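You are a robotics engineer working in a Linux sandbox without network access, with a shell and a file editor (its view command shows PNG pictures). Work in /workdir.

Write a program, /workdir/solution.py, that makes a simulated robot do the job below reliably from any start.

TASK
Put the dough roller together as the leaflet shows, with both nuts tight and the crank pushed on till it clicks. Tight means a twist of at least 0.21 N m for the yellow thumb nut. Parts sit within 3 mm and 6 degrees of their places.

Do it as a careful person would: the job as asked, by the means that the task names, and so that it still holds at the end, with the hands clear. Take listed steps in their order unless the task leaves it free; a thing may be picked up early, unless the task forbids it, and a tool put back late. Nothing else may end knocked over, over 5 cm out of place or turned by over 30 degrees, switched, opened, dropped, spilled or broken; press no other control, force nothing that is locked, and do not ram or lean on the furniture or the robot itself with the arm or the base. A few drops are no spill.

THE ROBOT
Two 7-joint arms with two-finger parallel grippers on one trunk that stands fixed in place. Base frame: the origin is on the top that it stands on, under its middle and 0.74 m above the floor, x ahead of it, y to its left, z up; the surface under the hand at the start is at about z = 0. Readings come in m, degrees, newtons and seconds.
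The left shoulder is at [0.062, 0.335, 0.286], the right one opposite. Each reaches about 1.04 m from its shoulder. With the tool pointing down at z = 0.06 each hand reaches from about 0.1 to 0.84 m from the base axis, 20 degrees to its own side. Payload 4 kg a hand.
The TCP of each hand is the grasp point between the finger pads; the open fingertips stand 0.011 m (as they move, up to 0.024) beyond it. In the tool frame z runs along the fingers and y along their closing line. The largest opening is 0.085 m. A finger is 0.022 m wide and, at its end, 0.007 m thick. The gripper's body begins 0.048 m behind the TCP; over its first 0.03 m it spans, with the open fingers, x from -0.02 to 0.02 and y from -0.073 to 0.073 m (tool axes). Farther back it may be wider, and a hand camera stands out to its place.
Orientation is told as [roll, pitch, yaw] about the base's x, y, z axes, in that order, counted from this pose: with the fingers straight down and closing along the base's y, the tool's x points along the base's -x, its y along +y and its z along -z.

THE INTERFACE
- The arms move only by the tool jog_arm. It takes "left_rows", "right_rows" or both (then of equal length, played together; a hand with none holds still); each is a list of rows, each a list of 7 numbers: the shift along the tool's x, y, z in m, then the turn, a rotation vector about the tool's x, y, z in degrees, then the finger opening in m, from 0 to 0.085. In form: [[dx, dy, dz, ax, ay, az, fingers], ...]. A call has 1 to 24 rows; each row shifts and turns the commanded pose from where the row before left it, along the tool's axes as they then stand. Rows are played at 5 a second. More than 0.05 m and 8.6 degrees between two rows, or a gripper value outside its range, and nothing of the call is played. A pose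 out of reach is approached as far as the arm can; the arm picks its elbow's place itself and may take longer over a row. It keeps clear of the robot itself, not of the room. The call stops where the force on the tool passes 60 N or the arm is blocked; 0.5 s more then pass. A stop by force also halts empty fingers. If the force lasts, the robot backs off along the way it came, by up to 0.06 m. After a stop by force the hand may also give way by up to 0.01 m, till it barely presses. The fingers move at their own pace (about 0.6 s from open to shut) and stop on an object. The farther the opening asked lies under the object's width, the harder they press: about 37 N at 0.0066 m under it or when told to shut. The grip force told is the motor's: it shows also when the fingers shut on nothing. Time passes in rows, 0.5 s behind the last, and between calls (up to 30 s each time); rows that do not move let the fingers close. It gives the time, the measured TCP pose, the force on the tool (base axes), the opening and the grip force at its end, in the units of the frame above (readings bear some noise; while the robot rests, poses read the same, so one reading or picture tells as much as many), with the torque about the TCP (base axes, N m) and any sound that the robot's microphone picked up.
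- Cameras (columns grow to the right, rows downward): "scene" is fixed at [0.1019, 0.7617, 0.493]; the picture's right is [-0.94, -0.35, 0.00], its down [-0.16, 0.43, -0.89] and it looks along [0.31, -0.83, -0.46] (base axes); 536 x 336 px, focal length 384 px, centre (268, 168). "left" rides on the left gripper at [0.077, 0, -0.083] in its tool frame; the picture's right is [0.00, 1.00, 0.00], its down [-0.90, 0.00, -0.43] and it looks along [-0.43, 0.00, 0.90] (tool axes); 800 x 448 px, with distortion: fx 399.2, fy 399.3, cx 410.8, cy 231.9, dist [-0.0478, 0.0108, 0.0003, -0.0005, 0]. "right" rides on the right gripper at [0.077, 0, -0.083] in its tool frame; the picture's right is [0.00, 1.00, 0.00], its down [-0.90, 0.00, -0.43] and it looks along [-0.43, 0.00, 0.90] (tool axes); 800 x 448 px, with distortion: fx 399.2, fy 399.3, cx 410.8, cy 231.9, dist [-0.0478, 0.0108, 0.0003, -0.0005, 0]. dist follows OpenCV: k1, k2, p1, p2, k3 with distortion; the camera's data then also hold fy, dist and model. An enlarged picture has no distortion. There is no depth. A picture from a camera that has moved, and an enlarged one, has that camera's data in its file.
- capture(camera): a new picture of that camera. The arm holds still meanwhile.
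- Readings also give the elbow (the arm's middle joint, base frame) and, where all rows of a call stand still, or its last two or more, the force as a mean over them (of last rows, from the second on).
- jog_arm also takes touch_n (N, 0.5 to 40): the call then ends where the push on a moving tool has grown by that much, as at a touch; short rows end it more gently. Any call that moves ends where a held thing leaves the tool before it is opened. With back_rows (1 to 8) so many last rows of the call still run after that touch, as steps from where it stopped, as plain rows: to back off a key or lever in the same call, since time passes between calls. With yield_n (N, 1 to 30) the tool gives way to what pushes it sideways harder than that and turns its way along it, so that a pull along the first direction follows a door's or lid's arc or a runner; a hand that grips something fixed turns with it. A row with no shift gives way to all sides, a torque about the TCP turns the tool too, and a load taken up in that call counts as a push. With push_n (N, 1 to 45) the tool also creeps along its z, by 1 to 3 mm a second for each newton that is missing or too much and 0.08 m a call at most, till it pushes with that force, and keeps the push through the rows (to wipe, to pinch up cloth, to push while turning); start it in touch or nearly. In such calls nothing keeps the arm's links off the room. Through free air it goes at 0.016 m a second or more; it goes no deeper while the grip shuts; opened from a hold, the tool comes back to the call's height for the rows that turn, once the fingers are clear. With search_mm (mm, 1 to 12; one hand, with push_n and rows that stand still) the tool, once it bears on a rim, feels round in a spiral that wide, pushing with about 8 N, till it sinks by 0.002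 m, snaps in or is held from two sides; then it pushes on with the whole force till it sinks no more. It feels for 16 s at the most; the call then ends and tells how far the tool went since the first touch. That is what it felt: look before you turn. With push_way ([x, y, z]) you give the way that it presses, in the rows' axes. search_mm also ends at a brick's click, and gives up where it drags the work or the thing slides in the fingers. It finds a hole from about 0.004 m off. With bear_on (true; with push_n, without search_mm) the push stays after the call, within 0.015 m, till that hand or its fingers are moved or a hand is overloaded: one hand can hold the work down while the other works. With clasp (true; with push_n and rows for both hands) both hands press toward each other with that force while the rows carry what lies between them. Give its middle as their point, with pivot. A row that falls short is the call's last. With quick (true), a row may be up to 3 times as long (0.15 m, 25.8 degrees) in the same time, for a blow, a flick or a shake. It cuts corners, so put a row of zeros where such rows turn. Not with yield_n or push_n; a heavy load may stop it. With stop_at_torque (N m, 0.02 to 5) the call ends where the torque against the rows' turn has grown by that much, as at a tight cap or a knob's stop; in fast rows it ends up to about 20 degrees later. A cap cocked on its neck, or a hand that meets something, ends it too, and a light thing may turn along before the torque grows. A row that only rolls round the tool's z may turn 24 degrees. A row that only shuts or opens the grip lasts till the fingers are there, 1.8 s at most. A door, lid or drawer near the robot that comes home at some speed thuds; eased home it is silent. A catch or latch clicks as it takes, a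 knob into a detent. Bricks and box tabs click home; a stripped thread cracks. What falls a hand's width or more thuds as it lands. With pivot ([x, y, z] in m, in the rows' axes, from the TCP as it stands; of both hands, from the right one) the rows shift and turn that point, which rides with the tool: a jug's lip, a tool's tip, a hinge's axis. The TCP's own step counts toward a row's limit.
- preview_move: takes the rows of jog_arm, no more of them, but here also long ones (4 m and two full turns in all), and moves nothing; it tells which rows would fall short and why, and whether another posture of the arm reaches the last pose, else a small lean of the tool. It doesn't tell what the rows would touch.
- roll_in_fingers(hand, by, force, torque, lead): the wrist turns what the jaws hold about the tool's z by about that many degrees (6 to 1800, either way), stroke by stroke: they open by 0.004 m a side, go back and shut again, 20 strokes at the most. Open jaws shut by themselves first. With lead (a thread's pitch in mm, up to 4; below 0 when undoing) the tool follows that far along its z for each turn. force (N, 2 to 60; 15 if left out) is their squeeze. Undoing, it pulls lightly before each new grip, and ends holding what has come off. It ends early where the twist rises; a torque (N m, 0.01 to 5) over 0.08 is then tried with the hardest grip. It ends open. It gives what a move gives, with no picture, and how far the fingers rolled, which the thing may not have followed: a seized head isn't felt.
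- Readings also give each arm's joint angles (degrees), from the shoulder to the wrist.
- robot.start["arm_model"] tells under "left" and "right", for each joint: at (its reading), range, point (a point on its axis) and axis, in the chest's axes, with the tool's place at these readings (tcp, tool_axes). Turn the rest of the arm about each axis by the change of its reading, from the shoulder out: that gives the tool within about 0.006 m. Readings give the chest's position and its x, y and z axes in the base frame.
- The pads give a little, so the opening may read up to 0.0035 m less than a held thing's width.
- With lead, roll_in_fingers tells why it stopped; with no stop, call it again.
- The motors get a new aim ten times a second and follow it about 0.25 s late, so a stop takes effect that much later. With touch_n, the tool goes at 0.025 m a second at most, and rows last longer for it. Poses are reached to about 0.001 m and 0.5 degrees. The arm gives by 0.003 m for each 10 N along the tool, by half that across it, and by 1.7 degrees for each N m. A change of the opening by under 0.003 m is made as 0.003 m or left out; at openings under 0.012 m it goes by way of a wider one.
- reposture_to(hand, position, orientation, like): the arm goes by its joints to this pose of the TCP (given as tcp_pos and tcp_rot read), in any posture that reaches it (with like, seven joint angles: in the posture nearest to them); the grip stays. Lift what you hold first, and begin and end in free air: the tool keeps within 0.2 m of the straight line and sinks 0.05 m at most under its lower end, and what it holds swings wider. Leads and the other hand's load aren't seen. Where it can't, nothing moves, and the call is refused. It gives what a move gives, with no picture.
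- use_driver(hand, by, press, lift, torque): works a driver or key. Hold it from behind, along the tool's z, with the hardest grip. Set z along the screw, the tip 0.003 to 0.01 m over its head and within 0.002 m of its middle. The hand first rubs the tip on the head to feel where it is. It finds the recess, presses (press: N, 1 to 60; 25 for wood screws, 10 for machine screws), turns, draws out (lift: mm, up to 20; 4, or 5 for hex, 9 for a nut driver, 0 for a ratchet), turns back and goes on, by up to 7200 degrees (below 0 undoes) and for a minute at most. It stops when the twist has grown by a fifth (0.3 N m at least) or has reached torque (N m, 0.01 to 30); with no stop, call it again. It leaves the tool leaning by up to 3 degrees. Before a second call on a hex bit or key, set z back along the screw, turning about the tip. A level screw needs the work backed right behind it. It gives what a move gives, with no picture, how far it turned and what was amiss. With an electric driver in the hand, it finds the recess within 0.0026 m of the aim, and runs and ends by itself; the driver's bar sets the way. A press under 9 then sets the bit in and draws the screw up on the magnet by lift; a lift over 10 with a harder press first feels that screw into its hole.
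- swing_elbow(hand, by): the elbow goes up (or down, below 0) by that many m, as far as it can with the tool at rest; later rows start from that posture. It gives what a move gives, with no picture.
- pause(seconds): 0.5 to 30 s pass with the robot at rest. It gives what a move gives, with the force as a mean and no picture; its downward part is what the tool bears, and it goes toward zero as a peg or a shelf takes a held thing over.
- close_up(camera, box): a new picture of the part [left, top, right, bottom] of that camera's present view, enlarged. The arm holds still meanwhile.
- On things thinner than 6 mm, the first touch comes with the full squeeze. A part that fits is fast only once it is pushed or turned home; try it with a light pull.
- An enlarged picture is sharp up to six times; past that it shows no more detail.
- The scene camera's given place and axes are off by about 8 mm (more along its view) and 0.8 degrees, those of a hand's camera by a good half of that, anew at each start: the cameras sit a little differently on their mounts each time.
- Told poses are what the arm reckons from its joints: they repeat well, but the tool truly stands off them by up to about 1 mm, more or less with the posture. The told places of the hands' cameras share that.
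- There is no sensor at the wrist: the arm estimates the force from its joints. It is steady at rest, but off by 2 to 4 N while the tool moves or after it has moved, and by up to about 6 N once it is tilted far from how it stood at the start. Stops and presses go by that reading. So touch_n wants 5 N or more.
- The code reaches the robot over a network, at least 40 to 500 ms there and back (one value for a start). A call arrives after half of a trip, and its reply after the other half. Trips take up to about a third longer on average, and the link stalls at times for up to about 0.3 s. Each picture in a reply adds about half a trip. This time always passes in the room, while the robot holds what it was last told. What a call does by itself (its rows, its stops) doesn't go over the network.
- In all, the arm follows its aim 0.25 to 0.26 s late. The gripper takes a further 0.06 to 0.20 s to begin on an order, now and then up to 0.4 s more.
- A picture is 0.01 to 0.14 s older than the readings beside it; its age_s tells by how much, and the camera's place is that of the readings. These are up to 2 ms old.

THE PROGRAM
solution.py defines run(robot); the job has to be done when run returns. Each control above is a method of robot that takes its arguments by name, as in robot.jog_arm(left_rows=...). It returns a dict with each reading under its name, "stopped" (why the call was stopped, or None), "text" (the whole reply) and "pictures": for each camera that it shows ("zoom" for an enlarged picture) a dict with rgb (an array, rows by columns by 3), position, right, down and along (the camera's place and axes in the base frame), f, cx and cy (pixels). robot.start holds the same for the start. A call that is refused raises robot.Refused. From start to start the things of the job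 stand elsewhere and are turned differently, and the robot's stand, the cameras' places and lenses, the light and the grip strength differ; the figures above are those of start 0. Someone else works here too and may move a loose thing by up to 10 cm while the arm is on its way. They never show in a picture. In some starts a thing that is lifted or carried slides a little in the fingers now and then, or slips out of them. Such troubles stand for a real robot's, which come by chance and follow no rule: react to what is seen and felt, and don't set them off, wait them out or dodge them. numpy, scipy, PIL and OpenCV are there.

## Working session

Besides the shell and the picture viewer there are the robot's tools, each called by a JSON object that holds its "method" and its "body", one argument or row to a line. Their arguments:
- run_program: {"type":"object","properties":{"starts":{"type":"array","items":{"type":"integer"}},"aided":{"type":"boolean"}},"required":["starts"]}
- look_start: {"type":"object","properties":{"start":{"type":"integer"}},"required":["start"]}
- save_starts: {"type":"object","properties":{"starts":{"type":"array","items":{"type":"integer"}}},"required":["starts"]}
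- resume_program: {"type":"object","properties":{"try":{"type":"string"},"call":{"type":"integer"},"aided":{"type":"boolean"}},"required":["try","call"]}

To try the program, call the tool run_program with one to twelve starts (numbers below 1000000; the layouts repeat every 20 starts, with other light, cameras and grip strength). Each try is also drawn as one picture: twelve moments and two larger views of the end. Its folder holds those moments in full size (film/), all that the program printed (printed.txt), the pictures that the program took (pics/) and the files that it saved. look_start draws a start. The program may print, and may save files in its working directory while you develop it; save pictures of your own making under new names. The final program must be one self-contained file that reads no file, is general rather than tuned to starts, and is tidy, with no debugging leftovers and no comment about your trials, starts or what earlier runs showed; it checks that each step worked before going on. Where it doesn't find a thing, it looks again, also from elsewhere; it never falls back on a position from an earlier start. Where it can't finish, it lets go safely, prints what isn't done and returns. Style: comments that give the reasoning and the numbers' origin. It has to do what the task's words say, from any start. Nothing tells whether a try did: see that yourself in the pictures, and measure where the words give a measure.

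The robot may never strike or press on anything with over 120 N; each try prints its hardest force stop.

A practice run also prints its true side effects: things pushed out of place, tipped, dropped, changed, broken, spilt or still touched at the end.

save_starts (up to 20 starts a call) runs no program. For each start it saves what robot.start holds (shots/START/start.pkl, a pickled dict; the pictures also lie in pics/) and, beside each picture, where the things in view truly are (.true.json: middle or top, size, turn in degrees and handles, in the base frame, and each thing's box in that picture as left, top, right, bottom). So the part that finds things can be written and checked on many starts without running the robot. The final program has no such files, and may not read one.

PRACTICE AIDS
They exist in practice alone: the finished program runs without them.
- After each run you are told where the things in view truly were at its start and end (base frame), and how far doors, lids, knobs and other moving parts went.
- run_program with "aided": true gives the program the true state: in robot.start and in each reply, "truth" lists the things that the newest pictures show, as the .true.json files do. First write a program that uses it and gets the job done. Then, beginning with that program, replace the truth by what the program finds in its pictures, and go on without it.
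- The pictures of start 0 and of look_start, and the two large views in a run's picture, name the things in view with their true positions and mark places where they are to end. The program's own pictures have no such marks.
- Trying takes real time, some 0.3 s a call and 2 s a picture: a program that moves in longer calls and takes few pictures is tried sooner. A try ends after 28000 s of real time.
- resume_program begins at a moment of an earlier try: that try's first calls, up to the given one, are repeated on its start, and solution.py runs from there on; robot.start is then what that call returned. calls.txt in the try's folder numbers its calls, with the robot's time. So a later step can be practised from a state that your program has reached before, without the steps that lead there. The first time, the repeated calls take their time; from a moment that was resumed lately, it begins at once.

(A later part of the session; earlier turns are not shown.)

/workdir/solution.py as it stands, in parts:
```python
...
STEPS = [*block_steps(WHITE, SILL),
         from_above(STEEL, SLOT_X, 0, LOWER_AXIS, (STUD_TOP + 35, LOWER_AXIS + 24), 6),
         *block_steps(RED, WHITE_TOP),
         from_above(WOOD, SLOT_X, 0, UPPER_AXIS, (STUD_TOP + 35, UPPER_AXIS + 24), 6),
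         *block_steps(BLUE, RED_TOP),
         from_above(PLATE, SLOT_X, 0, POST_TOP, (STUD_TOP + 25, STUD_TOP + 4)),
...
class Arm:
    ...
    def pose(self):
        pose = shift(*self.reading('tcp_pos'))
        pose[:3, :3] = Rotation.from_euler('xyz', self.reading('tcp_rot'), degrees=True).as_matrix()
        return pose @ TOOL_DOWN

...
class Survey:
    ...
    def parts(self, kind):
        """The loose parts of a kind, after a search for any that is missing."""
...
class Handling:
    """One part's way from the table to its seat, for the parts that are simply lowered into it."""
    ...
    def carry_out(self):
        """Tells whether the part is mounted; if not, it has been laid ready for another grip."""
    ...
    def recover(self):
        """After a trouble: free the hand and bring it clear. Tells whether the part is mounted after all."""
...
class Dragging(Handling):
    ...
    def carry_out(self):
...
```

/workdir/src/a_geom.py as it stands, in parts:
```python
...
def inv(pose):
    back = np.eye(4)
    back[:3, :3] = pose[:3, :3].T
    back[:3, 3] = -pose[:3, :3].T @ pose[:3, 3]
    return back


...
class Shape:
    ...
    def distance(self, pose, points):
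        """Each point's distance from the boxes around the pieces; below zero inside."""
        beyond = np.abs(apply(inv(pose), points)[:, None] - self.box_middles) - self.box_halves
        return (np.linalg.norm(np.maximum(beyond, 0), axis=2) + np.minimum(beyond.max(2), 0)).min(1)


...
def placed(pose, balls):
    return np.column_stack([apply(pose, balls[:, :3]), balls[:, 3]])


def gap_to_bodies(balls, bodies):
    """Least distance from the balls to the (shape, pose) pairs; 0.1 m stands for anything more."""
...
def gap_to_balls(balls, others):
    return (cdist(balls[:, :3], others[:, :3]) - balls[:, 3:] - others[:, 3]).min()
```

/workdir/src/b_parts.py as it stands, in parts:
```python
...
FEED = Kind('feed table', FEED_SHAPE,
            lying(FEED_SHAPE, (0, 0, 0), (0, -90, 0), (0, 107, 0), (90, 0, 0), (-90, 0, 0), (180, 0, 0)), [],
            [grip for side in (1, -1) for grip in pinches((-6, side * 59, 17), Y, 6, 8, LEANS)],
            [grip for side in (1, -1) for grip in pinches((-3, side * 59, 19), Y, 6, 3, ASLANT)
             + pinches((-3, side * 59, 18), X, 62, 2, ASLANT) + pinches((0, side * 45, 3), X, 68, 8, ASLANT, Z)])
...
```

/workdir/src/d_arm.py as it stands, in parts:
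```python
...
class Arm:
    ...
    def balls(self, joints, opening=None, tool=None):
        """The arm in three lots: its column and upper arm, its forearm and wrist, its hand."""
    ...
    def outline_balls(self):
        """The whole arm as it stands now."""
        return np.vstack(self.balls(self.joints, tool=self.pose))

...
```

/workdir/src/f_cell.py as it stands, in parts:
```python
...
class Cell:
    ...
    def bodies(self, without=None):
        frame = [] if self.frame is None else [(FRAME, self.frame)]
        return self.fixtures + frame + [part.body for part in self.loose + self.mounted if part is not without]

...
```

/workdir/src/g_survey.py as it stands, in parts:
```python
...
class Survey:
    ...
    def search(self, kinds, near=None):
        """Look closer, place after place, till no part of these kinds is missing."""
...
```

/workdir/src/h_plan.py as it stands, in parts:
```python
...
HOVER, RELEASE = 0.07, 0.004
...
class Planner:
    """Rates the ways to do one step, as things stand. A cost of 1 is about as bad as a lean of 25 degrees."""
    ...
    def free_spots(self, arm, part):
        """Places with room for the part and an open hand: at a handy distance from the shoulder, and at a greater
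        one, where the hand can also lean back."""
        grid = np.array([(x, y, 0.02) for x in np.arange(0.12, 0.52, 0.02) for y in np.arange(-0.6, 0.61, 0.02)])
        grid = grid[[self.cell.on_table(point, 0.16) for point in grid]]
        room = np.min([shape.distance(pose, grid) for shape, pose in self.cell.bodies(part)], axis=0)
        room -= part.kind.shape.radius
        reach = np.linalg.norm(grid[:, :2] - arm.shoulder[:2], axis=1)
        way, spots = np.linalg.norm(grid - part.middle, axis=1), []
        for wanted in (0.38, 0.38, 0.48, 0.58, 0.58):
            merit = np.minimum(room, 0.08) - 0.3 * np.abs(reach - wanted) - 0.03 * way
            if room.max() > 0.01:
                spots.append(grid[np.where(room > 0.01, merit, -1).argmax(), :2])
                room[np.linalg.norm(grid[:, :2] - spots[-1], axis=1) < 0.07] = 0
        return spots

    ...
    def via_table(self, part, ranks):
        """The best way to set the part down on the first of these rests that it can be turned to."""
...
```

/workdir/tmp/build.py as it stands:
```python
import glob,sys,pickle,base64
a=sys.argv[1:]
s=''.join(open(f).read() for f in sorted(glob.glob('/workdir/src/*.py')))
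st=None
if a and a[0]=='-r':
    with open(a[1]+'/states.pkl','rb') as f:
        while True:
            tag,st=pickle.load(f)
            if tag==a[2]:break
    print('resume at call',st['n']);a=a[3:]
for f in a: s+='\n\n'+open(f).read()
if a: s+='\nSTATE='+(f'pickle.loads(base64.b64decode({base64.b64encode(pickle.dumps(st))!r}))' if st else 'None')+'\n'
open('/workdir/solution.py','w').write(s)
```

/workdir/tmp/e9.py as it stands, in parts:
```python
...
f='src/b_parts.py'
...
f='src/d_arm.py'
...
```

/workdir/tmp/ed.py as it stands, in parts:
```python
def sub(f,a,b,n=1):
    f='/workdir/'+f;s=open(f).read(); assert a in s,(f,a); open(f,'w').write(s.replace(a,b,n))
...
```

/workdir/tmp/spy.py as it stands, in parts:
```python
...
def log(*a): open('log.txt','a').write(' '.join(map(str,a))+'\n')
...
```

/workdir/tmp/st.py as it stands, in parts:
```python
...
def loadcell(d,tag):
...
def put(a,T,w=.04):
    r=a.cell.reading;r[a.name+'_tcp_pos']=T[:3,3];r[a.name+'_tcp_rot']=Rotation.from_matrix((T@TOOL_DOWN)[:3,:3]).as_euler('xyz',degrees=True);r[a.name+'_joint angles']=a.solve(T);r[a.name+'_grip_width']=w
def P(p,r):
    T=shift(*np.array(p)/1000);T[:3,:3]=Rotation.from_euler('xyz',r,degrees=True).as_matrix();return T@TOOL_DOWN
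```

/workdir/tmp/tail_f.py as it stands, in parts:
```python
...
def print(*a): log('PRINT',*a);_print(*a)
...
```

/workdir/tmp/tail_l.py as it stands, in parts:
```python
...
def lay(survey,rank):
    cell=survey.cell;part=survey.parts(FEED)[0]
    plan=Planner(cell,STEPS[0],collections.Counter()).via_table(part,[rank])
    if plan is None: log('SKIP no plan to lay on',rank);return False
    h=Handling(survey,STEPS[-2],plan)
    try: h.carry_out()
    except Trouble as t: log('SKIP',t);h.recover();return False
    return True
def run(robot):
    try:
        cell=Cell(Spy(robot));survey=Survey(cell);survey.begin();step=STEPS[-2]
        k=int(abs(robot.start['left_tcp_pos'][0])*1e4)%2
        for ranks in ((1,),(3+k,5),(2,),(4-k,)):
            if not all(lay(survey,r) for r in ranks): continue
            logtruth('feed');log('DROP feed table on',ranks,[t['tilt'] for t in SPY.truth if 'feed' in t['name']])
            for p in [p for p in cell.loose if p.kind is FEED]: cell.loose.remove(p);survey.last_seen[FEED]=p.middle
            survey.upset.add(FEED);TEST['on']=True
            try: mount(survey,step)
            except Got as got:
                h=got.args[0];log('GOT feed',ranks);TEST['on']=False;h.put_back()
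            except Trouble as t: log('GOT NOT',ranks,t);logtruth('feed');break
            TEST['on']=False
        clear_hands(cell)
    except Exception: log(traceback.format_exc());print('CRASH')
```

```bash
cd /workdir && cat tmp/st.py | head -40; cat tmp/t70.py; sed -n 70,80p runs/041_start120/calls.txt | cut -c1-300; ls runs/041_start120/film
```

```text
# load a snapshot offline
from show import *
class R: Refused=Exception
def loadcell(d,tag):
    with open(d+'/states.pkl','rb') as f:
        while True:
            t,st=pickle.load(f)
            if t==tag:break
    r=R();r.start=st['start'];c=Cell(r);c.reading=dict(st['start'])
    c.frame=st['frame'];c.set_table(st['table']);c.fixtures=[(SHAPES[a],b) for a,b in st['fixtures']]
    c.loose=[Part(KINDS[a],b) for a,b in st['loose']];c.mounted=[Part(KINDS[a],b) for a,b in st['mounted']]
    for a,(o,h,r) in zip(c.arms,st['arms']): a.optics,a.table_hue,a.order=Optics(*o),h,r;put(a,a.park)
    return c
def put(a,T,w=.04):
    r=a.cell.reading;r[a.name+'_tcp_pos']=T[:3,3];r[a.name+'_tcp_rot']=Rotation.from_matrix((T@TOOL_DOWN)[:3,:3]).as_euler('xyz',degrees=True);r[a.name+'_joint angles']=a.solve(T);r[a.name+'_grip_width']=w
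def P(p,r):
    T=shift(*np.array(p)/1000);T[:3,:3]=Rotation.from_euler('xyz',r,degrees=True).as_matrix();return T@TOOL_DOWN
from st import *
import time
for d in ('040_start113','040_start111','040_start127')[int(sys.argv[1])::2]:
  for rank in range(1,6):
    out=[];rng=np.random.default_rng(rank)
    for k in range(5):
        c=loadcell('/workdir/runs/'+d,'s11');c.loose=[p for p in c.loose if p.kind is not FEED]
        while True:
            pose=shift(rng.uniform(.12,.5),rng.uniform(-.4,.45))@turn(z=rng.uniform(0,360))@FEED.rests[rank]
            if gap_to_bodies(placed(pose,FEED.balls),c.bodies())>.005 and min(np.linalg.norm((pose[:3,3]-a.shoulder)[:2]) for a in c.arms)>.15:break
        p=Part(FEED,pose,.7);c.loose.append(p);t0=time.process_time()
        try:
            plan=Planner(c,STEPS[-2],collections.Counter()).best([p]);t=plan.take
            out.append(('drag' if not t.grip.width else 'direct' if plan.goal is not None else f'{t.part.kind.name[:4]}>{t.part.kind.rank(plan.table_pose)}')+f'({time.process_time()-t0:.0f}s)')
        except Trouble: out.append('NONE')
    print(d[-3:],rank,*out,flush=True)
70 195.9 s pause
71 196.3 s close_up
72 199.7 s reposture_to
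73 202.4 s reposture_to
74 205.3 s reposture_to
75 208.1 s reposture_to
76 210.3 s pause
77 214.6 s reposture_to
78 218.3 s reposture_to
79 220.7 s reposture_to
80 222.8 s pause
00_0s.png
01_27s.png
02_45s.png
03_68s.png
04_89s.png
05_107s.png
06_128s.png
07_186s.png
08_221s.png
09_276s.png
10_327s.png
11_385s.png
```

View /workdir/runs/041_start120/film.png

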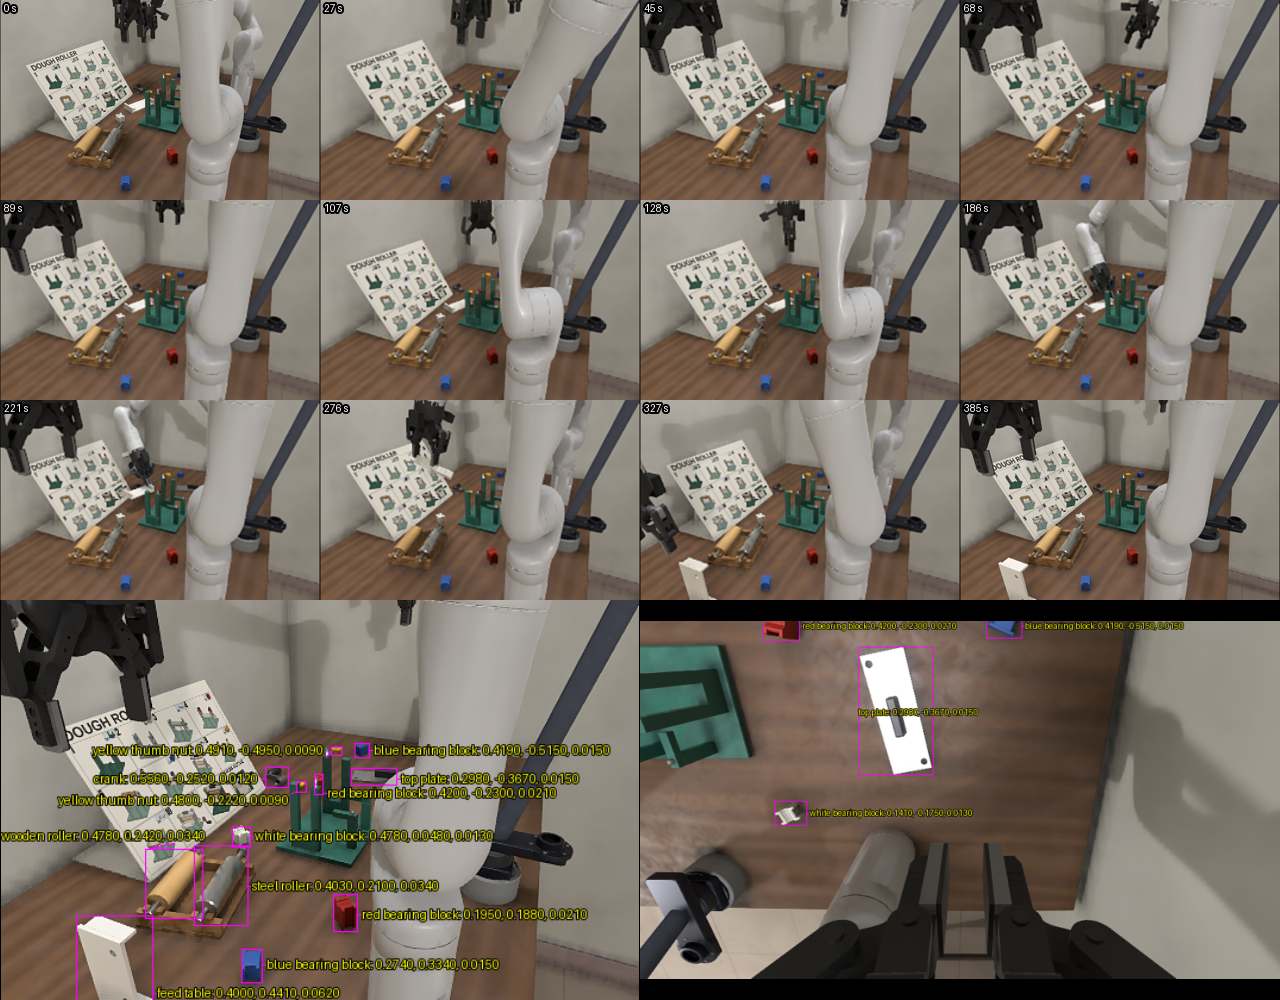

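```bash
cd /workdir && cat > tmp/t71.py <<'E'
from st import *
c=loadcell('/workdir/runs/041_start120','s0');L,Rt=c.arms
T=P([228.1,288.3,122.4],[2.5,47.7,-93.8]);put(Rt,T,.006)
feed=[p for p in c.loose if p.kind is FEED][0]
T0=P([451.6,-150,38.6],[.2,-30,155.3]);held=inv(T0)@feed.pose
load=placed(T@held,FEED.balls);o=L.outline_balls()
print('load-left',gap_to_balls(load,o),load[:,:3].min(0),load[:,:3].max(0))
near,far,hand=Rt.balls(np.array([72,40,2,113,28,-22,-17.]),tool=T)
for n,b in (('near',near),('far',far),('hand',hand)):
    print(n,'left',round(gap_to_balls(b,o),3),[(SNAME.get(id(s),'?'),round(gap_to_bodies(b,[(s,p)]),3)) for s,p in c.bodies(feed) if gap_to_bodies(b,[(s,p)])<.05])
E
python3 tmp/t71.py; grep -n "def gap_to_balls" -A8 src/a_geom.py; grep -n "def gap_to_bodies" -A12 src/a_geom.py;  grep -n "def beads" -A8 src/a_geom.py
```

```text
load-left 0.0025815778904735576 [0.112 0.296 0.069] [0.236 0.343 0.139]
near left 0.301 []
far left 0.114 []
hand left 0.076 []
189:def gap_to_balls(balls, others):
190-    return (cdist(balls[:, :3], others[:, :3]) - balls[:, 3:] - others[:, 3]).min()
178:def gap_to_bodies(balls, bodies):
179-    """Least distance from the balls to the (shape, pose) pairs; 0.1 m stands for anything more."""
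180-    least = 0.1
181-    for shape, pose in bodies:
182-        near = balls[np.linalg.norm(balls[:, :3] - apply(pose, shape.middle), axis=1) - balls[:, 3]
183-                     < shape.radius + max(least, 0)]
184-        if len(near):
185-            least = min(least, (shape.distance(pose, near[:, :3]) - near[:, 3]).min())
186-    return least
187-
188-
189-def gap_to_balls(balls, others):
190-    return (cdist(balls[:, :3], others[:, :3]) - balls[:, 3:] - others[:, 3]).min()
169:def beads(start, end, radius):
170-    count = int(np.linalg.norm(np.subtract(end, start)) / radius) + 2
171-    return np.column_stack([np.linspace(start, end, count), np.full(count, radius)])
172-
173-
174-def placed(pose, balls):
175-    return np.column_stack([apply(pose, balls[:, :3]), balls[:, 3]])
176-
177-
```

```bash
cd /workdir && grep -v -e 'capture' runs/041_start121/log.txt | cut -c1-230 | grep -n -B9 -A4 -e 'no clear way' -e 'SKIP the' | head -80
```

```text
35-SNAP s0 52
36-  #53 t144 jog l 2  [ 369.2 -114.8  307.8] [   0.2    0.  -151.5] F [ 0.4 -1.2  0.6] M [0.11 0.12 0.09] w 26.5 0.1 J  
37-  #54 t145 rep l   [ 368.3 -115.9  348.7] [   0.2    0.  -151.5] F [1.  1.1 0.4] M [-0.17  0.13  0.04] w 26.5 0.0 J [ 56  33   1  54   0  93 -84] 
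38-  #55 t149 rep l   [ 101.5 -164.4  104.1] [ -0.1 -45.  138.6] F [ 2.   0.8 -1.6] M [-0.22  0.34  0.24] w 26.5 0.1 J [ 72  66  -1  48 -21 105 -29] 
39-    notice 2.2s ['feed :0.80'] lost [] new [] shifted [('feed table', array([ 1.53, -2.13,  0.  ]))]
40-  #58 t155 jog l 2  [ 104.7 -164.9   78.9] [ -0.1 -45.1 138.7] F [ 1.2  0.3 -0.3] M [-0.31  0.04  0.23] w 26.5 0.1 J  
41-  #59 t157 jog l 9 {'touch_n': 10} [ 104.4 -166.1   34. ] [ -0.1 -45.  138.6] F [ 1.7 -0.2 -0.1] M [-0.09  0.2   0.09] w 26.5 0.1 J  
42-  #62 t162 jog l 2  [ 104.4 -166.1   34.2] [ -0.1 -45.  138.7] F [ 1.6 -0.2  0. ] M [-0.07  0.21  0.1 ] w 6.1 33.8 J  
43-  #63 t164 jog l 7  [ 104.7 -166.7  100.3] [ -0.1 -44.9 138.7] F [-0.3  1.8 -0.2] M [-0.37  0.    0.08] w 0.0 28.2 J  {'stopped': 'stopped in row 6 (left hand): the held thing left the tool; the commanded pose is now the measured 
44:SKIP the left hand stopped short: stopped in row 6 (left hand): the held thing left the tool; the commanded pose is now the measured one
45-  #65 t167 jog l 2  [ 104.6 -166.6  100.4] [ -0.1 -45.  138.7] F [ 0.   1.8 -0.5] M [-0.34  0.03  0.15] w 8.0 0.1 J  
46-  #66 t170 rep l   [146.7 -72.2 244.9] [ -14.4  -17.  -179.7] F [ 1.   0.1 -0.2] M [-0.15  0.04  0.08] w 8.0 0.0 J [ 70  31   0  80 -10  88 -66] 
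47-  #67 t172 rep l   [161.7  87.3 296.8] [   0.1    0.4 -144.9] F [0.  0.7 0.2] M [-0.3  -0.07  0.04] w 8.0 0.1 J [  69   -5    2  113    1   72 -103] 
48-    notice 3.4s ['feed :0.51', 'blue :0.80', 'thumb:0.77', 'red b:0.85', 'blue :0.82', 'white:0.83'] lost [] new [('feed table', array([ 132.14, -110.28,   13.  ]), 0)] shifted []
--
103-  #126 t318 jog l 2  [495.2 419.1 204.4] [  0.3  -6.5 -90.2] F [-0.6 -0.8  0.5] M [-0.08 -0.03  0.04] w 26.0 0.0 J  
104-  #127 t322 rep l   [535.2 400.  116.3] [  0.2 -47.  -59.9] F [-1.3 -1.7  0.2] M [ 0.11 -0.08  0.34] w 26.0 0.0 J [-37  42  -1 106 -60  57 -38] 
105-    notice 1.5s ['red b:0.69', 'top p:0.46', 'thumb:0.53', 'feed :0.76'] lost [] new [] shifted []
106-  #130 t327 jog l 2  [533.6 402.   90.9] [ -0.4 -47.1 -59. ] F [-2.  -0.8  0.9] M [ 0.14 -0.12  0.3 ] w 26.0 0.1 J  
107-  #131 t329 jog l 9 {'touch_n': 10} [534.2 401.7  47. ] [  0.1 -47.  -59.3] F [-0.6  0.7  0.2] M [-0.12 -0.03  0.2 ] w 26.0 0.1 J  
108-  #134 t334 jog l 2  [534.1 401.7  46. ] [  0.  -46.9 -59.3] F [-0.8  1.   0.2] M [-0.13  0.07  0.09] w 6.1 33.7 J  
109-  #135 t336 jog l 7  [533.4 401.8 126.9] [  0.3 -46.8 -59.9] F [-2.  -0.7 -0.8] M [ 0.05 -0.21  0.23] w 6.1 33.6 J  
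110-  #137 close_up {'camera': 'left', 'box': [0, 210, 410, 439]}
111-    fit see_load feed table q 0.62 moved [ 2.06 -3.71 -0.29] [ 0.3  -0.16 -0.38]
112:PRINT Trouble: no clear way for the left hand.
113-  #138 t339 jog l 1  [531.  405.9 116.1] [ -0.1 -47.5 -59. ] F [-2.7 -0.1  0.5] M [ 0.14 -0.32  0.4 ] w 6.1 33.7 J  
114-  #140 close_up {'camera': 'left', 'box': [0, 209, 410, 439]}
115-    fit see_load feed table q 0.62 moved [ 0.5  -0.46  0.52] [-0.   -0.02  0.01]
116-  #141 t343 jog l 2  [530.9 406.9  75.3] [ -0.9 -47.5 -58.6] F [-1.2  0.3  1.5] M [0.15 0.12 0.09] w 6.1 34.1 J  
--
179-  #211 t491 rep r   [464.1 285.2 102.5] [  -0.1   30.1 -121.2] F [ 0.4 -3.2  0.4] M [ 0.4  -0.06  0.24] w 82.3 0.0 J [56 51  0 75 -3 24  5] 
180-    notice 0.4s ['feed :0.79'] lost [] new [] shifted []
181-  #214 t496 jog r 2  [465.2 284.9  77.6] [  -0.1   30.1 -121.2] F [-2.1 -2.5 -0.8] M [ 0.41 -0.36  0.  ] w 81.9 0.0 J  
182-  #215 t498 jog r 10 {'touch_n': 10} [463.8 284.6  31.6] [   0.2   29.8 -120.7] F [ 1.7 -2.7 -0.1] M [0.27 0.08 0.39] w 81.9 0.0 J  
183-  #218 t504 jog r 2  [464.2 284.8  32.4] [   0.2   29.8 -120.7] F [ 1.3 -3.4  0.1] M [ 0.37 -0.05  0.34] w 61.9 34.5 J  
184-  #219 t506 jog r 7  [465.6 284.4 112.4] [   0.2   29.8 -120.7] F [ 0.4 -2.5 -2.1] M [ 0.48 -0.05  0.11] w 61.9 35.1 J  
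185-  #221 close_up {'camera': 'right', 'box': [126, 0, 695, 319]}
186-    fit see_load feed table q 0.87 moved [0.61 0.85 2.07] [ 0.27  0.29 -0.77]
187-  #222 t511 rep r   [445.9 253.8 150.9] [  -0.1   25.8 -120.4] F [ 0.1 -2.1  1.4] M [ 0.21 -0.11  0.16] w 0.0 27.1 J [55 44 -1 76 -2 34  5] {'stopped': 'stopped (right hand): the held thing left the tool; the commanded pose is now
188:SKIP the right arm stopped on its way: stopped (right hand): the held thing left the tool; the commanded pose is now the measured one
189-  #224 t514 jog r 2  [444.7 252.6 147.4] [  -0.1   25.4 -120.3] F [ 0.3 -2.  -0.8] M [0.35 0.01 0.23] w 8.0 0.1 J  
190-  #225 t516 rep r   [575.2 -57.4 254.3] [   2.3   16.9 -139.3] F [-1.1 -0.9 -0.4] M [ 0.23 -0.19  0.02] w 8.0 0.2 J [26 28 -1 82 -2 53 14] 
191-  #226 t518 rep r   [ 499.1 -337.1  339.8] [   2.7    8.2 -159.3] F [-0.2 -1.1 -0.5] M [0.34 0.07 0.07] w 8.0 0.1 J [-1 11  0 88 -1 72 22] 
192-  #227 t521 rep r   [ 300.3 -468.9  399.8] [  -0.2    0.1 -179.8] F [ 0.5 -0.7 -2.3] M [0.02 0.13 0.  ] w 8.0 0.1 J [-28  -5   3  94   0  91  30] 
```

```bash
cd /workdir/tmp && cat ed.py && python3 - <<'E'
from ed import *
sub('h_plan',"""        room = np.min([shape.distance(pose, grid) for shape, pose in self.cell.bodies(part)], axis=0)
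        room -= part.kind.shape.radius
""","""        # The part is brought in from above, so it needs that room too, and it must keep off the arms' columns.
        rooms = [shape.distance(pose, grid + up * Z) for shape, pose in self.cell.bodies(part) for up in (0, HOVER)]
        rooms += [np.linalg.norm((grid - each.shoulder)[:, :2], axis=1) - 0.07 for each in self.cell.arms]
        room = np.min(rooms, axis=0) - part.kind.shape.radius
""")
E
grep -n "rooms" ../src/h_plan.py
```

```text
def sub(f,a,b,n=1):
    f='/workdir/'+f;s=open(f).read(); assert a in s,(f,a); open(f,'w').write(s.replace(a,b,n))
def between(f,a,b,new):
    f='/workdir/'+f;s=open(f).read();i=s.index(a);j=s.index(b,i) if b else len(s);open(f,'w').write(s[:i]+new+s[j:])Traceback (most recent call last):
  File "<stdin>", line 2, in <module>
  File "/workdir/tmp/ed.py", line 2, in sub
    f='/workdir/'+f;s=open(f).read(); assert a in s,(f,a); open(f,'w').write(s.replace(a,b,n))
                      ~~~~^^^
FileNotFoundError: [Errno 2] No such file or directory: '/workdir/h_plan'
```

```bash
cd /workdir/tmp && python3 - <<'E'
from ed import *
sub('src/h_plan.py',"""        room = np.min([shape.distance(pose, grid) for shape, pose in self.cell.bodies(part)], axis=0)
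        room -= part.kind.shape.radius
""","""        # The part is brought in from above, so it needs room there too, and it must keep off the arms' columns.
        rooms = [shape.distance(pose, grid + up * Z) for shape, pose in self.cell.bodies(part) for up in (0, HOVER)]
        rooms += [np.linalg.norm((grid - each.shoulder)[:, :2], axis=1) - 0.07 for each in self.cell.arms]
        room = np.min(rooms, axis=0) - part.kind.shape.radius
""")
sub('tmp/tail_l.py',"""    cell=survey.cell;part=survey.parts(FEED)[0]
    plan=Planner(cell,STEPS[0],collections.Counter()).via_table(part,[rank])
    if plan is None: log('SKIP no plan to lay on',rank);return False
    h=Handling(survey,STEPS[-2],plan)
    try: h.carry_out()
    except Trouble as t: log('SKIP',t);h.recover();return False
    return True
""","""    cell=survey.cell;f=collections.Counter()
    for _ in range(3):
        part=survey.parts(FEED)[0]
        plan=Planner(cell,STEPS[0],f).via_table(part,[rank])
        if plan is None: log('SKIP no plan to lay on',rank);return False
        h=Handling(survey,STEPS[-2],plan)
        try: h.carry_out();return True
        except Trouble as t: log('SKIP',t);survey.last_seen[FEED]=h.arm.pose[:3,3];h.recover();f[h.arm,id(h.grip)]+=1
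    return False
""")
sub('tmp/tail_l.py',"for ranks in ((1,),(3+k,5),(2,),(4-k,)):","for ranks in ((1,),(3+k,),(2,5) if k else (1,5),(4-k,)):")
sub('tmp/tail_l.py',"            if not all(lay(survey,r) for r in ranks): continue\n","            if not [r for r in ranks if lay(survey,r)]: continue\n")
E
cd /workdir; python3 tmp/build.py tmp/spy.py tmp/tail_f.py tmp/tail_l.py; python3 -c "import ast;ast.parse(open('solution.py').read())"; cat tmp/show.py | head -20
```

```text
# show.py rundir cols n1 n2 ... | -list
from dev import *
KINDS={k.name:k for k in KIT}
SHAPES={k.name:k.shape for k in KIT};SHAPES.update(frame=FRAME,mast=MAST,leaflet=LEAFLET,rest=ROLLER_REST)
def records(d,name='fits.pkl'):
    out=[]
    with open(d+'/'+name,'rb') as f:
        while True:
            try: out.append(pickle.load(f))
            except EOFError: return out
def mkview(r):
    p=dict(r['picture']);p['rgb']=cv2.imdecode(p['jpg'],1);v=View(p);v.pose,v.f,v.table_hue,v.robot=r['pose'],r['f'],r['hue'],r['robot'].astype(float)
    v.screens=[(SHAPES[a],b) for a,b in r['screens']];return v
def overlay(rs,scale=1):
    im=None
    for i,r in enumerate(rs):
        v=mkview(r)
        if im is not None: v.rgb=im[:,:,::-1].astype(np.float32)
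        im=draw(v,[(SHAPES[a],b) for a,b in r['bodies'] if v.faces(SHAPES[a],b) or a=='frame'],1,col=(0,255,255) if r['tag']=='frame' else (255,0,255))
    cv2.putText(im,str(rs[0]['n']),(3,18),0,.7,(0,255,0),2)
```

{"method": "run_program", "body": {
  "starts": [120,122,124,125],
  "aided": true
}}

```text
start 120: the program ran to its end; ended at 578 s after 230 calls; force stops 0; side effects: none; picture: runs/042_start120/film.png
truly, at the start (base frame, m): white bearing block middle [0.478, 0.048, 0.013], turned 60.0 degrees; red bearing block middle [0.195, 0.188, 0.021], turned -136.0 degrees; red bearing block middle [0.42, -0.23, 0.021], turned -102.0 degrees; blue bearing block middle [0.274, 0.334, 0.015], turned 27.0 degrees; blue bearing block middle [0.419, -0.515, 0.015], turned 158.0 degrees; steel roller middle [0.403, 0.21, 0.034], turned 13.0 degrees; wooden roller middle [0.478, 0.242, 0.034], turned 13.0 degrees; top plate middle [0.298, -0.367, 0.015], turned 10.0 degrees; feed table middle [0.469, -0.094, 0.013], turned -115.0 degrees; crank middle [0.556, -0.252, 0.012], turned -9.0 degrees; yellow thumb nut middle [0.491, -0.495, 0.009], turned 108.0 degrees; yellow thumb nut middle [0.48, -0.222, 0.009], turned -86.0 degrees; dough roller frame middle [0.315, -0.04, 0.084], turned -90.0 degrees; leaflet middle [0.648, 0.027, 0.133], turned -89.0 degrees; roller rest middle [0.439, 0.233, 0.018], turned -77.0 degrees
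truly, at the end (base frame, m): white bearing block middle [0.478, 0.048, 0.013], turned 60.0 degrees; white bearing block middle [0.141, -0.175, 0.013], turned 20.0 degrees; red bearing block middle [0.195, 0.188, 0.021], turned -136.0 degrees; red bearing block middle [0.42, -0.23, 0.021], turned -102.0 degrees; blue bearing block middle [0.274, 0.334, 0.015], turned 27.0 degrees; blue bearing block middle [0.419, -0.515, 0.015], turned 158.0 degrees; steel roller middle [0.403, 0.21, 0.034], turned 13.0 degrees; wooden roller middle [0.478, 0.242, 0.034], turned 13.0 degrees; top plate middle [0.298, -0.367, 0.015], turned 10.0 degrees; feed table middle [0.108, -0.519, 0.013], turned 120.0 degrees; crank middle [0.556, -0.252, 0.012], turned -9.0 degrees; yellow thumb nut middle [0.491, -0.495, 0.009], turned 108.0 degrees; yellow thumb nut middle [0.48, -0.222, 0.009], turned -86.0 degrees

start 122: the program ran to its end; ended at 1780 s after 731 calls; force stops 0; side effects: none; picture: runs/042_start122/film.png
truly, at the start (base frame, m): white bearing block middle [0.197, 0.353, 0.013], turned -118.0 degrees; white bearing block middle [0.358, -0.37, 0.013], turned 36.0 degrees; red bearing block middle [0.3, 0.311, 0.021], turned -100.0 degrees; red bearing block middle [0.46, -0.419, 0.021], turned 117.0 degrees; blue bearing block middle [0.165, 0.204, 0.015], turned 148.0 degrees; blue bearing block middle [0.453, -0.063, 0.015], turned 124.0 degrees; steel roller middle [0.389, 0.282, 0.034], turned 10.0 degrees; wooden roller middle [0.465, 0.31, 0.034], turned 10.0 degrees; top plate middle [0.309, -0.188, 0.015], turned -110.0 degrees; feed table middle [0.46, 0.077, 0.013], turned 96.0 degrees; crank middle [0.518, -0.279, 0.012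], turned 27.0 degrees; yellow thumb nut middle [0.191, 0.049, 0.009], turned -69.0 degrees; yellow thumb nut middle [0.077, -0.206, 0.009], turned 169.0 degrees; leaflet middle [0.644, 0.06, 0.133], turned -90.0 degrees; roller rest middle [0.426, 0.303, 0.018], turned -80.0 degrees; dough roller frame middle [0.315, 0.06, 0.084], turned -90.0 degrees
truly, at the end (base frame, m): white bearing block middle [0.197, 0.353, 0.013], turned -118.0 degrees; white bearing block middle [0.358, -0.37, 0.013], turned 36.0 degrees; red bearing block middle [0.3, 0.311, 0.021], turned -100.0 degrees; red bearing block middle [0.46, -0.419, 0.021], turned 117.0 degrees; blue bearing block middle [0.165, 0.204, 0.015], turned 148.0 degrees; blue bearing block middle [0.453, -0.063, 0.015], turned 124.0 degrees; steel roller middle [0.458, 0.521, 0.02], turned -60.0 degrees; wooden roller middle [0.465, 0.31, 0.034], turned 10.0 degrees; top plate middle [0.309, -0.188, 0.015], turned -110.0 degrees; feed table middle [0.238, 0.479, 0.013], turned 90.0 degrees; crank middle [0.434, -0.266, 0.012], turned 27.0 degrees; yellow thumb nut middle [0.191, 0.049, 0.009], turned -69.0 degrees; yellow thumb nut middle [0.077, -0.206, 0.009], turned 169.0 degrees; roller rest middle [0.426, 0.303, 0.018], turned -80.0 degrees
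Trouble: the feed table lies otherwise than it seemed.
Trouble: the fingers met something beside the feed table.
Trouble: the feed table lies otherwise than it seemed.
Trouble: the feed table lies otherwise than it seemed.
Trouble: the feed table is not between the fingers as meant.

start 124: the program ran to its end; ended at 1497 s after 641 calls; force stops 0; side effects: none; picture: runs/042_start124/film.png
truly, at the start (base frame, m): red bearing block middle [0.565, 0.357, 0.021], turned -34.0 degrees; red bearing block middle [0.128, 0.056, 0.021], turned -76.0 degrees; blue bearing block middle [0.116, 0.171, 0.015], turned 104.0 degrees; blue bearing block middle [0.431, -0.229, 0.015], turned 81.0 degrees; steel roller middle [0.334, 0.36, 0.034], turned 8.0 degrees; wooden roller middle [0.412, 0.385, 0.034], turned 7.0 degrees; top plate middle [0.345, -0.104, 0.015], turned -105.0 degrees; feed table middle [0.463, -0.033, 0.013], turned -86.0 degrees; crank middle [0.539, -0.236, 0.012], turned 0.0 degrees; yellow thumb nut middle [0.296, -0.316, 0.009], turned 70.0 degrees; yellow thumb nut middle [0.233, -0.181, 0.009], turned 12.0 degrees; roller rest middle [0.372, 0.38, 0.018], turned -83.0 degrees; dough roller frame middle [0.315, 0.11, 0.084], turned -90.0 degrees; leaflet middle [0.639, 0.041, 0.133], turned -91.0 degrees
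truly, at the end (base frame, m): white bearing block middle [0.167, 0.196, 0.013], turned 174.0 degrees; red bearing block middle [0.565, 0.357, 0.021], turned -34.0 degrees; red bearing block middle [0.128, 0.056, 0.021], turned -76.0 degrees; blue bearing block middle [0.116, 0.171, 0.015], turned 104.0 degrees; blue bearing block middle [0.431, -0.229, 0.015], turned 81.0 degrees; steel roller middle [0.334, 0.36, 0.034], turned 8.0 degrees; wooden roller middle [0.412, 0.385, 0.034], turned 7.0 degrees; top plate middle [0.345, -0.104, 0.015], turned -105.0 degrees; feed table middle [0.337, 0.581, 0.013], turned -30.0 degrees; yellow thumb nut middle [0.296, -0.316, 0.009], turned 70.0 degrees; yellow thumb nut middle [0.233, -0.181, 0.009], turned 12.0 degrees; roller rest middle [0.372, 0.38, 0.018], turned -83.0 degrees
Trouble: the fingers met something beside the feed table.
Trouble: the fingers met something beside the feed table.
Trouble: the fingers met something beside the feed table.
Trouble: the fingers met something beside the feed table.
Trouble: the fingers met something beside the feed table.
Trouble: the fingers met something beside the feed table.
Trouble: reposture_to was refused: it found no way there; nothing moved.
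Trouble: reposture_to was refused: it found no way there; nothing moved.

start 125: the program ran to its end; ended at 592 s after 243 calls; force stops 0; side effects: none; picture: runs/042_start125/film.png
truly, at the start (base frame, m): white bearing block middle [0.195, 0.19, 0.013], turned 43.0 degrees; white bearing block middle [0.136, -0.178, 0.013], turned 166.0 degrees; red bearing block middle [0.443, 0.104, 0.021], turned -101.0 degrees; red bearing block middle [0.202, -0.103, 0.021], turned -18.0 degrees; blue bearing block middle [0.233, 0.241, 0.015], turned -76.0 degrees; blue bearing block middle [0.111, -0.059, 0.015], turned -46.0 degrees; steel roller middle [0.342, 0.255, 0.034], turned 19.0 degrees; wooden roller middle [0.414, 0.294, 0.034], turned 19.0 degrees; top plate middle [0.321, -0.214, 0.015], turned 92.0 degrees; feed table middle [0.441, -0.164, 0.013], turned -98.0 degrees; crank middle [0.551, -0.246, 0.012], turned -23.0 degrees; yellow thumb nut middle [0.246, -0.334, 0.009], turned 103.0 degrees; yellow thumb nut middle [0.24, -0.407, 0.009], turned 65.0 degrees; leaflet middle [0.637, 0.108, 0.133], turned -92.0 degrees; dough roller frame middle [0.315, 0.01, 0.084], turned -90.0 degrees; roller rest middle [0.376, 0.282, 0.018], turned -72.0 degrees
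truly, at the end (base frame, m): white bearing block middle [0.195, 0.19, 0.013], turned 43.0 degrees; white bearing block middle [0.136, -0.178, 0.013], turned 166.0 degrees; red bearing block middle [0.443, 0.104, 0.021], turned -101.0 degrees; red bearing block middle [0.202, -0.103, 0.021], turned -18.0 degrees; blue bearing block middle [0.233, 0.241, 0.015], turned -76.0 degrees; blue bearing block middle [0.111, -0.059, 0.015], turned -46.0 degrees; steel roller middle [0.342, 0.255, 0.034], turned 19.0 degrees; wooden roller middle [0.414, 0.294, 0.034], turned 19.0 degrees; top plate middle [0.321, -0.214, 0.015], turned 92.0 degrees; feed table middle [0.5, 0.399, 0.013], turned -31.0 degrees; crank middle [0.551, -0.246, 0.012], turned -23.0 degrees; yellow thumb nut middle [0.246, -0.334, 0.009], turned 103.0 degrees; yellow thumb nut middle [0.24, -0.407, 0.009], turned 65.0 degrees; roller rest middle [0.376, 0.282, 0.018], turned -72.0 degrees
```

```bash
cd /workdir && for s in 120 122 124 125; do echo == $s; grep -E '^(PLAN|PRINT|EXAMINE|DROP|GOT|REFUSED|Trace|SKIP)|TRUTH' runs/042_start$s/log.txt | sed -E "s/array//g; s/ +/ /g; s/([0-9])\.[0-9]+([] ])/\1\2/g; s/Trouble: //" | grep -v TRUTH | cut -c1-130; done; python3 - <<'E'
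import re,glob,numpy as np
for d in sorted(glob.glob('/workdir/runs/042_*')):
    for l in open(d+'/log.txt'):
        m=re.search(r'#(\d+) t\d+ (\w+) (\w).* F \[([^\]]*)\]',l)
        if m and np.linalg.norm([float(x) for x in m[4].split()])>14: print(d[-3:],l[:170].strip())
E
```

```text
== 120
REFUSED reposture_to it found no way there; nothing moved {'position': ([0.26, 0.42, 0]), 'like': ([ 68.93, 51.95, -0. , 82.82, 86
SKIP reposture_to was refused: it found no way there; nothing moved
DROP feed table on (1,) [5]
EXAMINE feed table [315 261 13. ] -> feed table [315 261 17] 0 29
PLAN feed table right 1 [315 261 17] rank 0 tilt 5 0s
GOT feed (1,)
SKIP no plan to lay on 3
EXAMINE feed table [ 126 -515 35] -> feed table [ 106 -519 13. ] 0 -150
SKIP no plan to lay on 5
DROP feed table on (1, 5) [0]
EXAMINE feed table [ 106 -519 13. ] -> feed table [ 106 -519 13. ] 0 -150
PLAN feed table right 2 [ 106 -519 13. ] rank 0 tilt 10 0s
GOT feed (1, 5)
SKIP no plan to lay on 4
== 122
DROP feed table on (1,) [0]
EXAMINE feed table [262 518 13. ] -> feed table [262 518 13. ] 0 -180
PLAN feed table left 1 [262 518 13. ] rank 0 tilt 10 0s
GOT feed (1,)
DROP feed table on (4,) [90]
EXAMINE feed table [ 442 -180 62. ] -> feed table [ 442 -180 62. ] 4 30
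PLAN feed table left 8 [ 442 -180 62. ] rank 4 tilt 45 table 7s
EXAMINE feed table [300 519 13. ] -> feed table [299 518 13. ] 0 90
PLAN feed table left 0 [299 518 13. ] rank 0 tilt 0 0s
GOT feed (4,)
EXAMINE feed table [ 89 126 13. ] -> steel roller [388 283 33 ] 0 10
EXAMINE feed table [ 439 -187 30] -> feed table [ 439 -187 30] 2 89
SKIP no plan to lay on 5
DROP feed table on (2, 5) [107]
EXAMINE feed table [ 439 -187 30] -> feed table [ 439 -187 30] 2 89
PLAN feed table right 11 [ 439 -187 30] rank 2 tilt 47 table 2s
PRINT the feed table lies otherwise than it seemed.
EXAMINE feed table [ 75 132 12 ] -> steel roller [388 283 33 ] 0 10
EXAMINE feed table [ 440 -187 30] -> feed table [ 439 -187 30] 2 89
PLAN feed table right 11 [ 439 -187 30] rank 2 tilt 47 table 2s
PRINT the fingers met something beside the feed table.
EXAMINE feed table [ 439 -187 30] -> feed table [ 439 -186 30] 2 89
PLAN feed table right 12 [ 439 -186 30] rank 2 tilt 47 table 2s
PRINT the feed table lies otherwise than it seemed.
EXAMINE feed table [ 53 167 12 ] -> steel roller [388 283 33 ] 0 10
EXAMINE feed table [ 440 -186 30] -> feed table [ 439 -186 30] 2 89
PLAN feed table left 5 [ 439 -186 30] rank 2 tilt 0 ('DRAG', ([ 21.21, -21])) balked 9s
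EXAMINE feed table [ 460 -207 30] -> feed table [ 450 -204 12 ] 5 88
PLAN feed table right 25 [ 450 -204 12 ] rank 5 tilt 30 table 1s
PRINT the feed table lies otherwise than it seemed.
PLAN feed table right 25 [ 403 -202 12 ] rank 5 tilt 45 table 2s
PRINT the feed table is not between the fingers as meant.
EXAMINE feed table [ 451 -204 12 ] -> feed table [ 450 -204 12 ] 5 88
PLAN feed table right 26 [ 450 -204 12 ] rank 5 tilt 30 table 1s
EXAMINE feed table [261 503 62. ] -> feed table [324 467 62. ] 3 -89
PLAN steel roller left 5 [388 283 33 ] rank 0 tilt 0 table 12s
PLAN steel roller left 8 [459 520 20] rank 1 tilt 0 table 9s
PLAN feed table left 11 [324 467 62. ] rank 3 tilt 30 table 10s
PLAN feed table right 8 [ 180 -139 62. ] rank 3 tilt 45 table 3s
EXAMINE feed table [219 521 13. ] -> feed table [219 519 13. ] 0 -150
PLAN feed table left 1 [219 519 13. ] rank 0 tilt 10 0s
GOT feed (2, 5)
SKIP the right hand stopped short: stopped in row 1 (right hand): the held thing left the tool; the commanded pose is now the meas
EXAMINE feed table [ 238 -399 62. ] -> feed table [ 238 -399 62. ] 3 150
DROP feed table on (3,) [90]
EXAMINE feed table [ 240 -400 62. ] -> feed table [ 240 -400 62. ] 3 119
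PLAN feed table right 9 [ 240 -400 62. ] rank 3 tilt 45 table 1s
EXAMINE feed table [238 480 13. ] -> feed table [238 478 13. ] 0 180
PLAN feed table left 1 [238 478 13. ] rank 0 tilt 10 0s
GOT feed (3,)
== 124
DROP feed table on (1,) [0]
EXAMINE feed table [540 579 13. ] -> feed table [540 579 13. ] 0 0
PLAN feed table left 0 [540 579 13. ] rank 0 tilt 0 0s
GOT feed (1,)
SKIP the left arm stopped on its way: stopped (left hand): the held thing left the tool; the commanded pose is now the measured on
EXAMINE feed table [560 457 13. ] -> feed table [561 457 13. ] 0 -16
SKIP no plan to lay on 4
EXAMINE feed table [202 576 33] -> feed table [197 578 30] 2 -24
SKIP no plan to lay on 5
DROP feed table on (2, 5) [107]
EXAMINE feed table [197 578 30] -> feed table [197 578 30] 2 -24
PLAN feed table left 11 [197 578 30] rank 2 tilt 47 table 4s
PRINT the fingers met something beside the feed table.
EXAMINE feed table [196 579 30] -> feed table [198 578 30] 2 -24
PLAN feed table left 11 [198 578 30] rank 2 tilt 47 table 4s
PRINT the fingers met something beside the feed table.
EXAMINE feed table [196 578 30] -> feed table [199 577 30] 2 -22
PLAN feed table left 17 [199 577 30] rank 2 tilt 47 table 4s
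PRINT the fingers met something beside the feed table.
EXAMINE feed table [198 577 30] -> feed table [199 576 30] 2 -22
PLAN feed table left 7 [199 576 30] rank 2 tilt 20 ('DRAG', ([30., 0.])) balked 4s
EXAMINE feed table [229 576 30] -> feed table [217 582 30] 2 -23
PLAN feed table left 17 [217 582 30] rank 2 tilt 47 table 4s
PRINT the fingers met something beside the feed table.
EXAMINE feed table [216 583 30] -> feed table [218 582 30] 2 -22
PLAN feed table left 23 [218 582 30] rank 2 tilt 47 table 4s
PRINT the fingers met something beside the feed table.
EXAMINE feed table [217 582 30] -> feed table [218 581 30] 2 -23
PLAN feed table left 23 [218 581 30] rank 2 tilt 47 table 4s
PRINT the fingers met something beside the feed table.
EXAMINE feed table [217 582 30] -> feed table [220 580 30] 2 -21
PLAN feed table right 13 [220 580 30] rank 2 tilt 50 ('DRAG', ([30., 0.])) balked 4s
EXAMINE feed table [250 580 30] -> feed table [186 593 12 ] 5 -21
PLAN feed table left 24 [186 593 12 ] rank 5 tilt 45 table 1s
EXAMINE feed table [ 460 -120 62. ] -> feed table [ 462 -120 62. ] 4 -150
PLAN feed table right 9 [ 462 -120 62. ] rank 4 tilt 45 table 6s
EXAMINE feed table [220 359 25] -> feed table [218 357 13. ] 0 -1
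PLAN feed table right 1 [218 357 13. ] rank 0 tilt 10 0s
GOT feed (2, 5)
SKIP the left arm stopped on its way: stopped (left hand): the held thing left the tool; the commanded pose is now the measured on
EXAMINE feed table [251 631 13. ] -> feed table [251 630 13. ] 0 -86
DROP feed table on (3,) [90]
EXAMINE feed table [ 461 -120 62. ] -> feed table [ 462 -120 62. ] 3 -119
PLAN feed table left 8 [ 462 -120 62. ] rank 3 tilt 45 table 8s
REFUSED reposture_to it found no way there; nothing moved {'position': ([ 0.51, -0.06, 0]), 'like': ([ 35.62, 16.45, 0 , 110.62, -
PRINT reposture_to was refused: it found no way there; nothing moved.
PLAN feed table right 8 [ 461 -121. 62. ] rank 3 tilt 30 table 7s
REFUSED reposture_to it found no way there; nothing moved {'position': ([ 0 , -0.28, 0]), 'like': ([ 47.15, 34.83, -0. , 127.67, 6
PRINT reposture_to was refused: it found no way there; nothing moved.
PLAN feed table left 8 [ 463 -120 62. ] rank 3 tilt 30 table 7s
EXAMINE feed table [336 581 25] -> feed table [336 580 13. ] 0 60
PLAN feed table left 0 [336 580 13. ] rank 0 tilt 0 0s
GOT feed (3,)
== 125
DROP feed table on (1,) [0]
EXAMINE feed table [ 478 -107 13. ] -> feed table [ 479 -107 13. ] 0 55
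PLAN feed table left 1 [ 479 -107 13. ] rank 0 tilt 0 1s
GOT feed (1,)
SKIP no plan to lay on 3
EXAMINE feed table [ 440 -159 34. ] -> feed table [ 440 -159 34. ] 1 -60
SKIP no plan to lay on 5
DROP feed table on (1, 5) [90]
EXAMINE feed table [ 441 -159 34. ] -> feed table [ 440 -159 34. ] 1 -60
PLAN feed table left 8 [ 440 -159 34. ] rank 1 tilt 45 table 5s
EXAMINE feed table [500 400 13. ] -> feed table [500 398 13. ] 0 60
PLAN feed table left 0 [500 398 13. ] rank 0 tilt 0 0s
GOT feed (1, 5)
SKIP no plan to lay on 4
```

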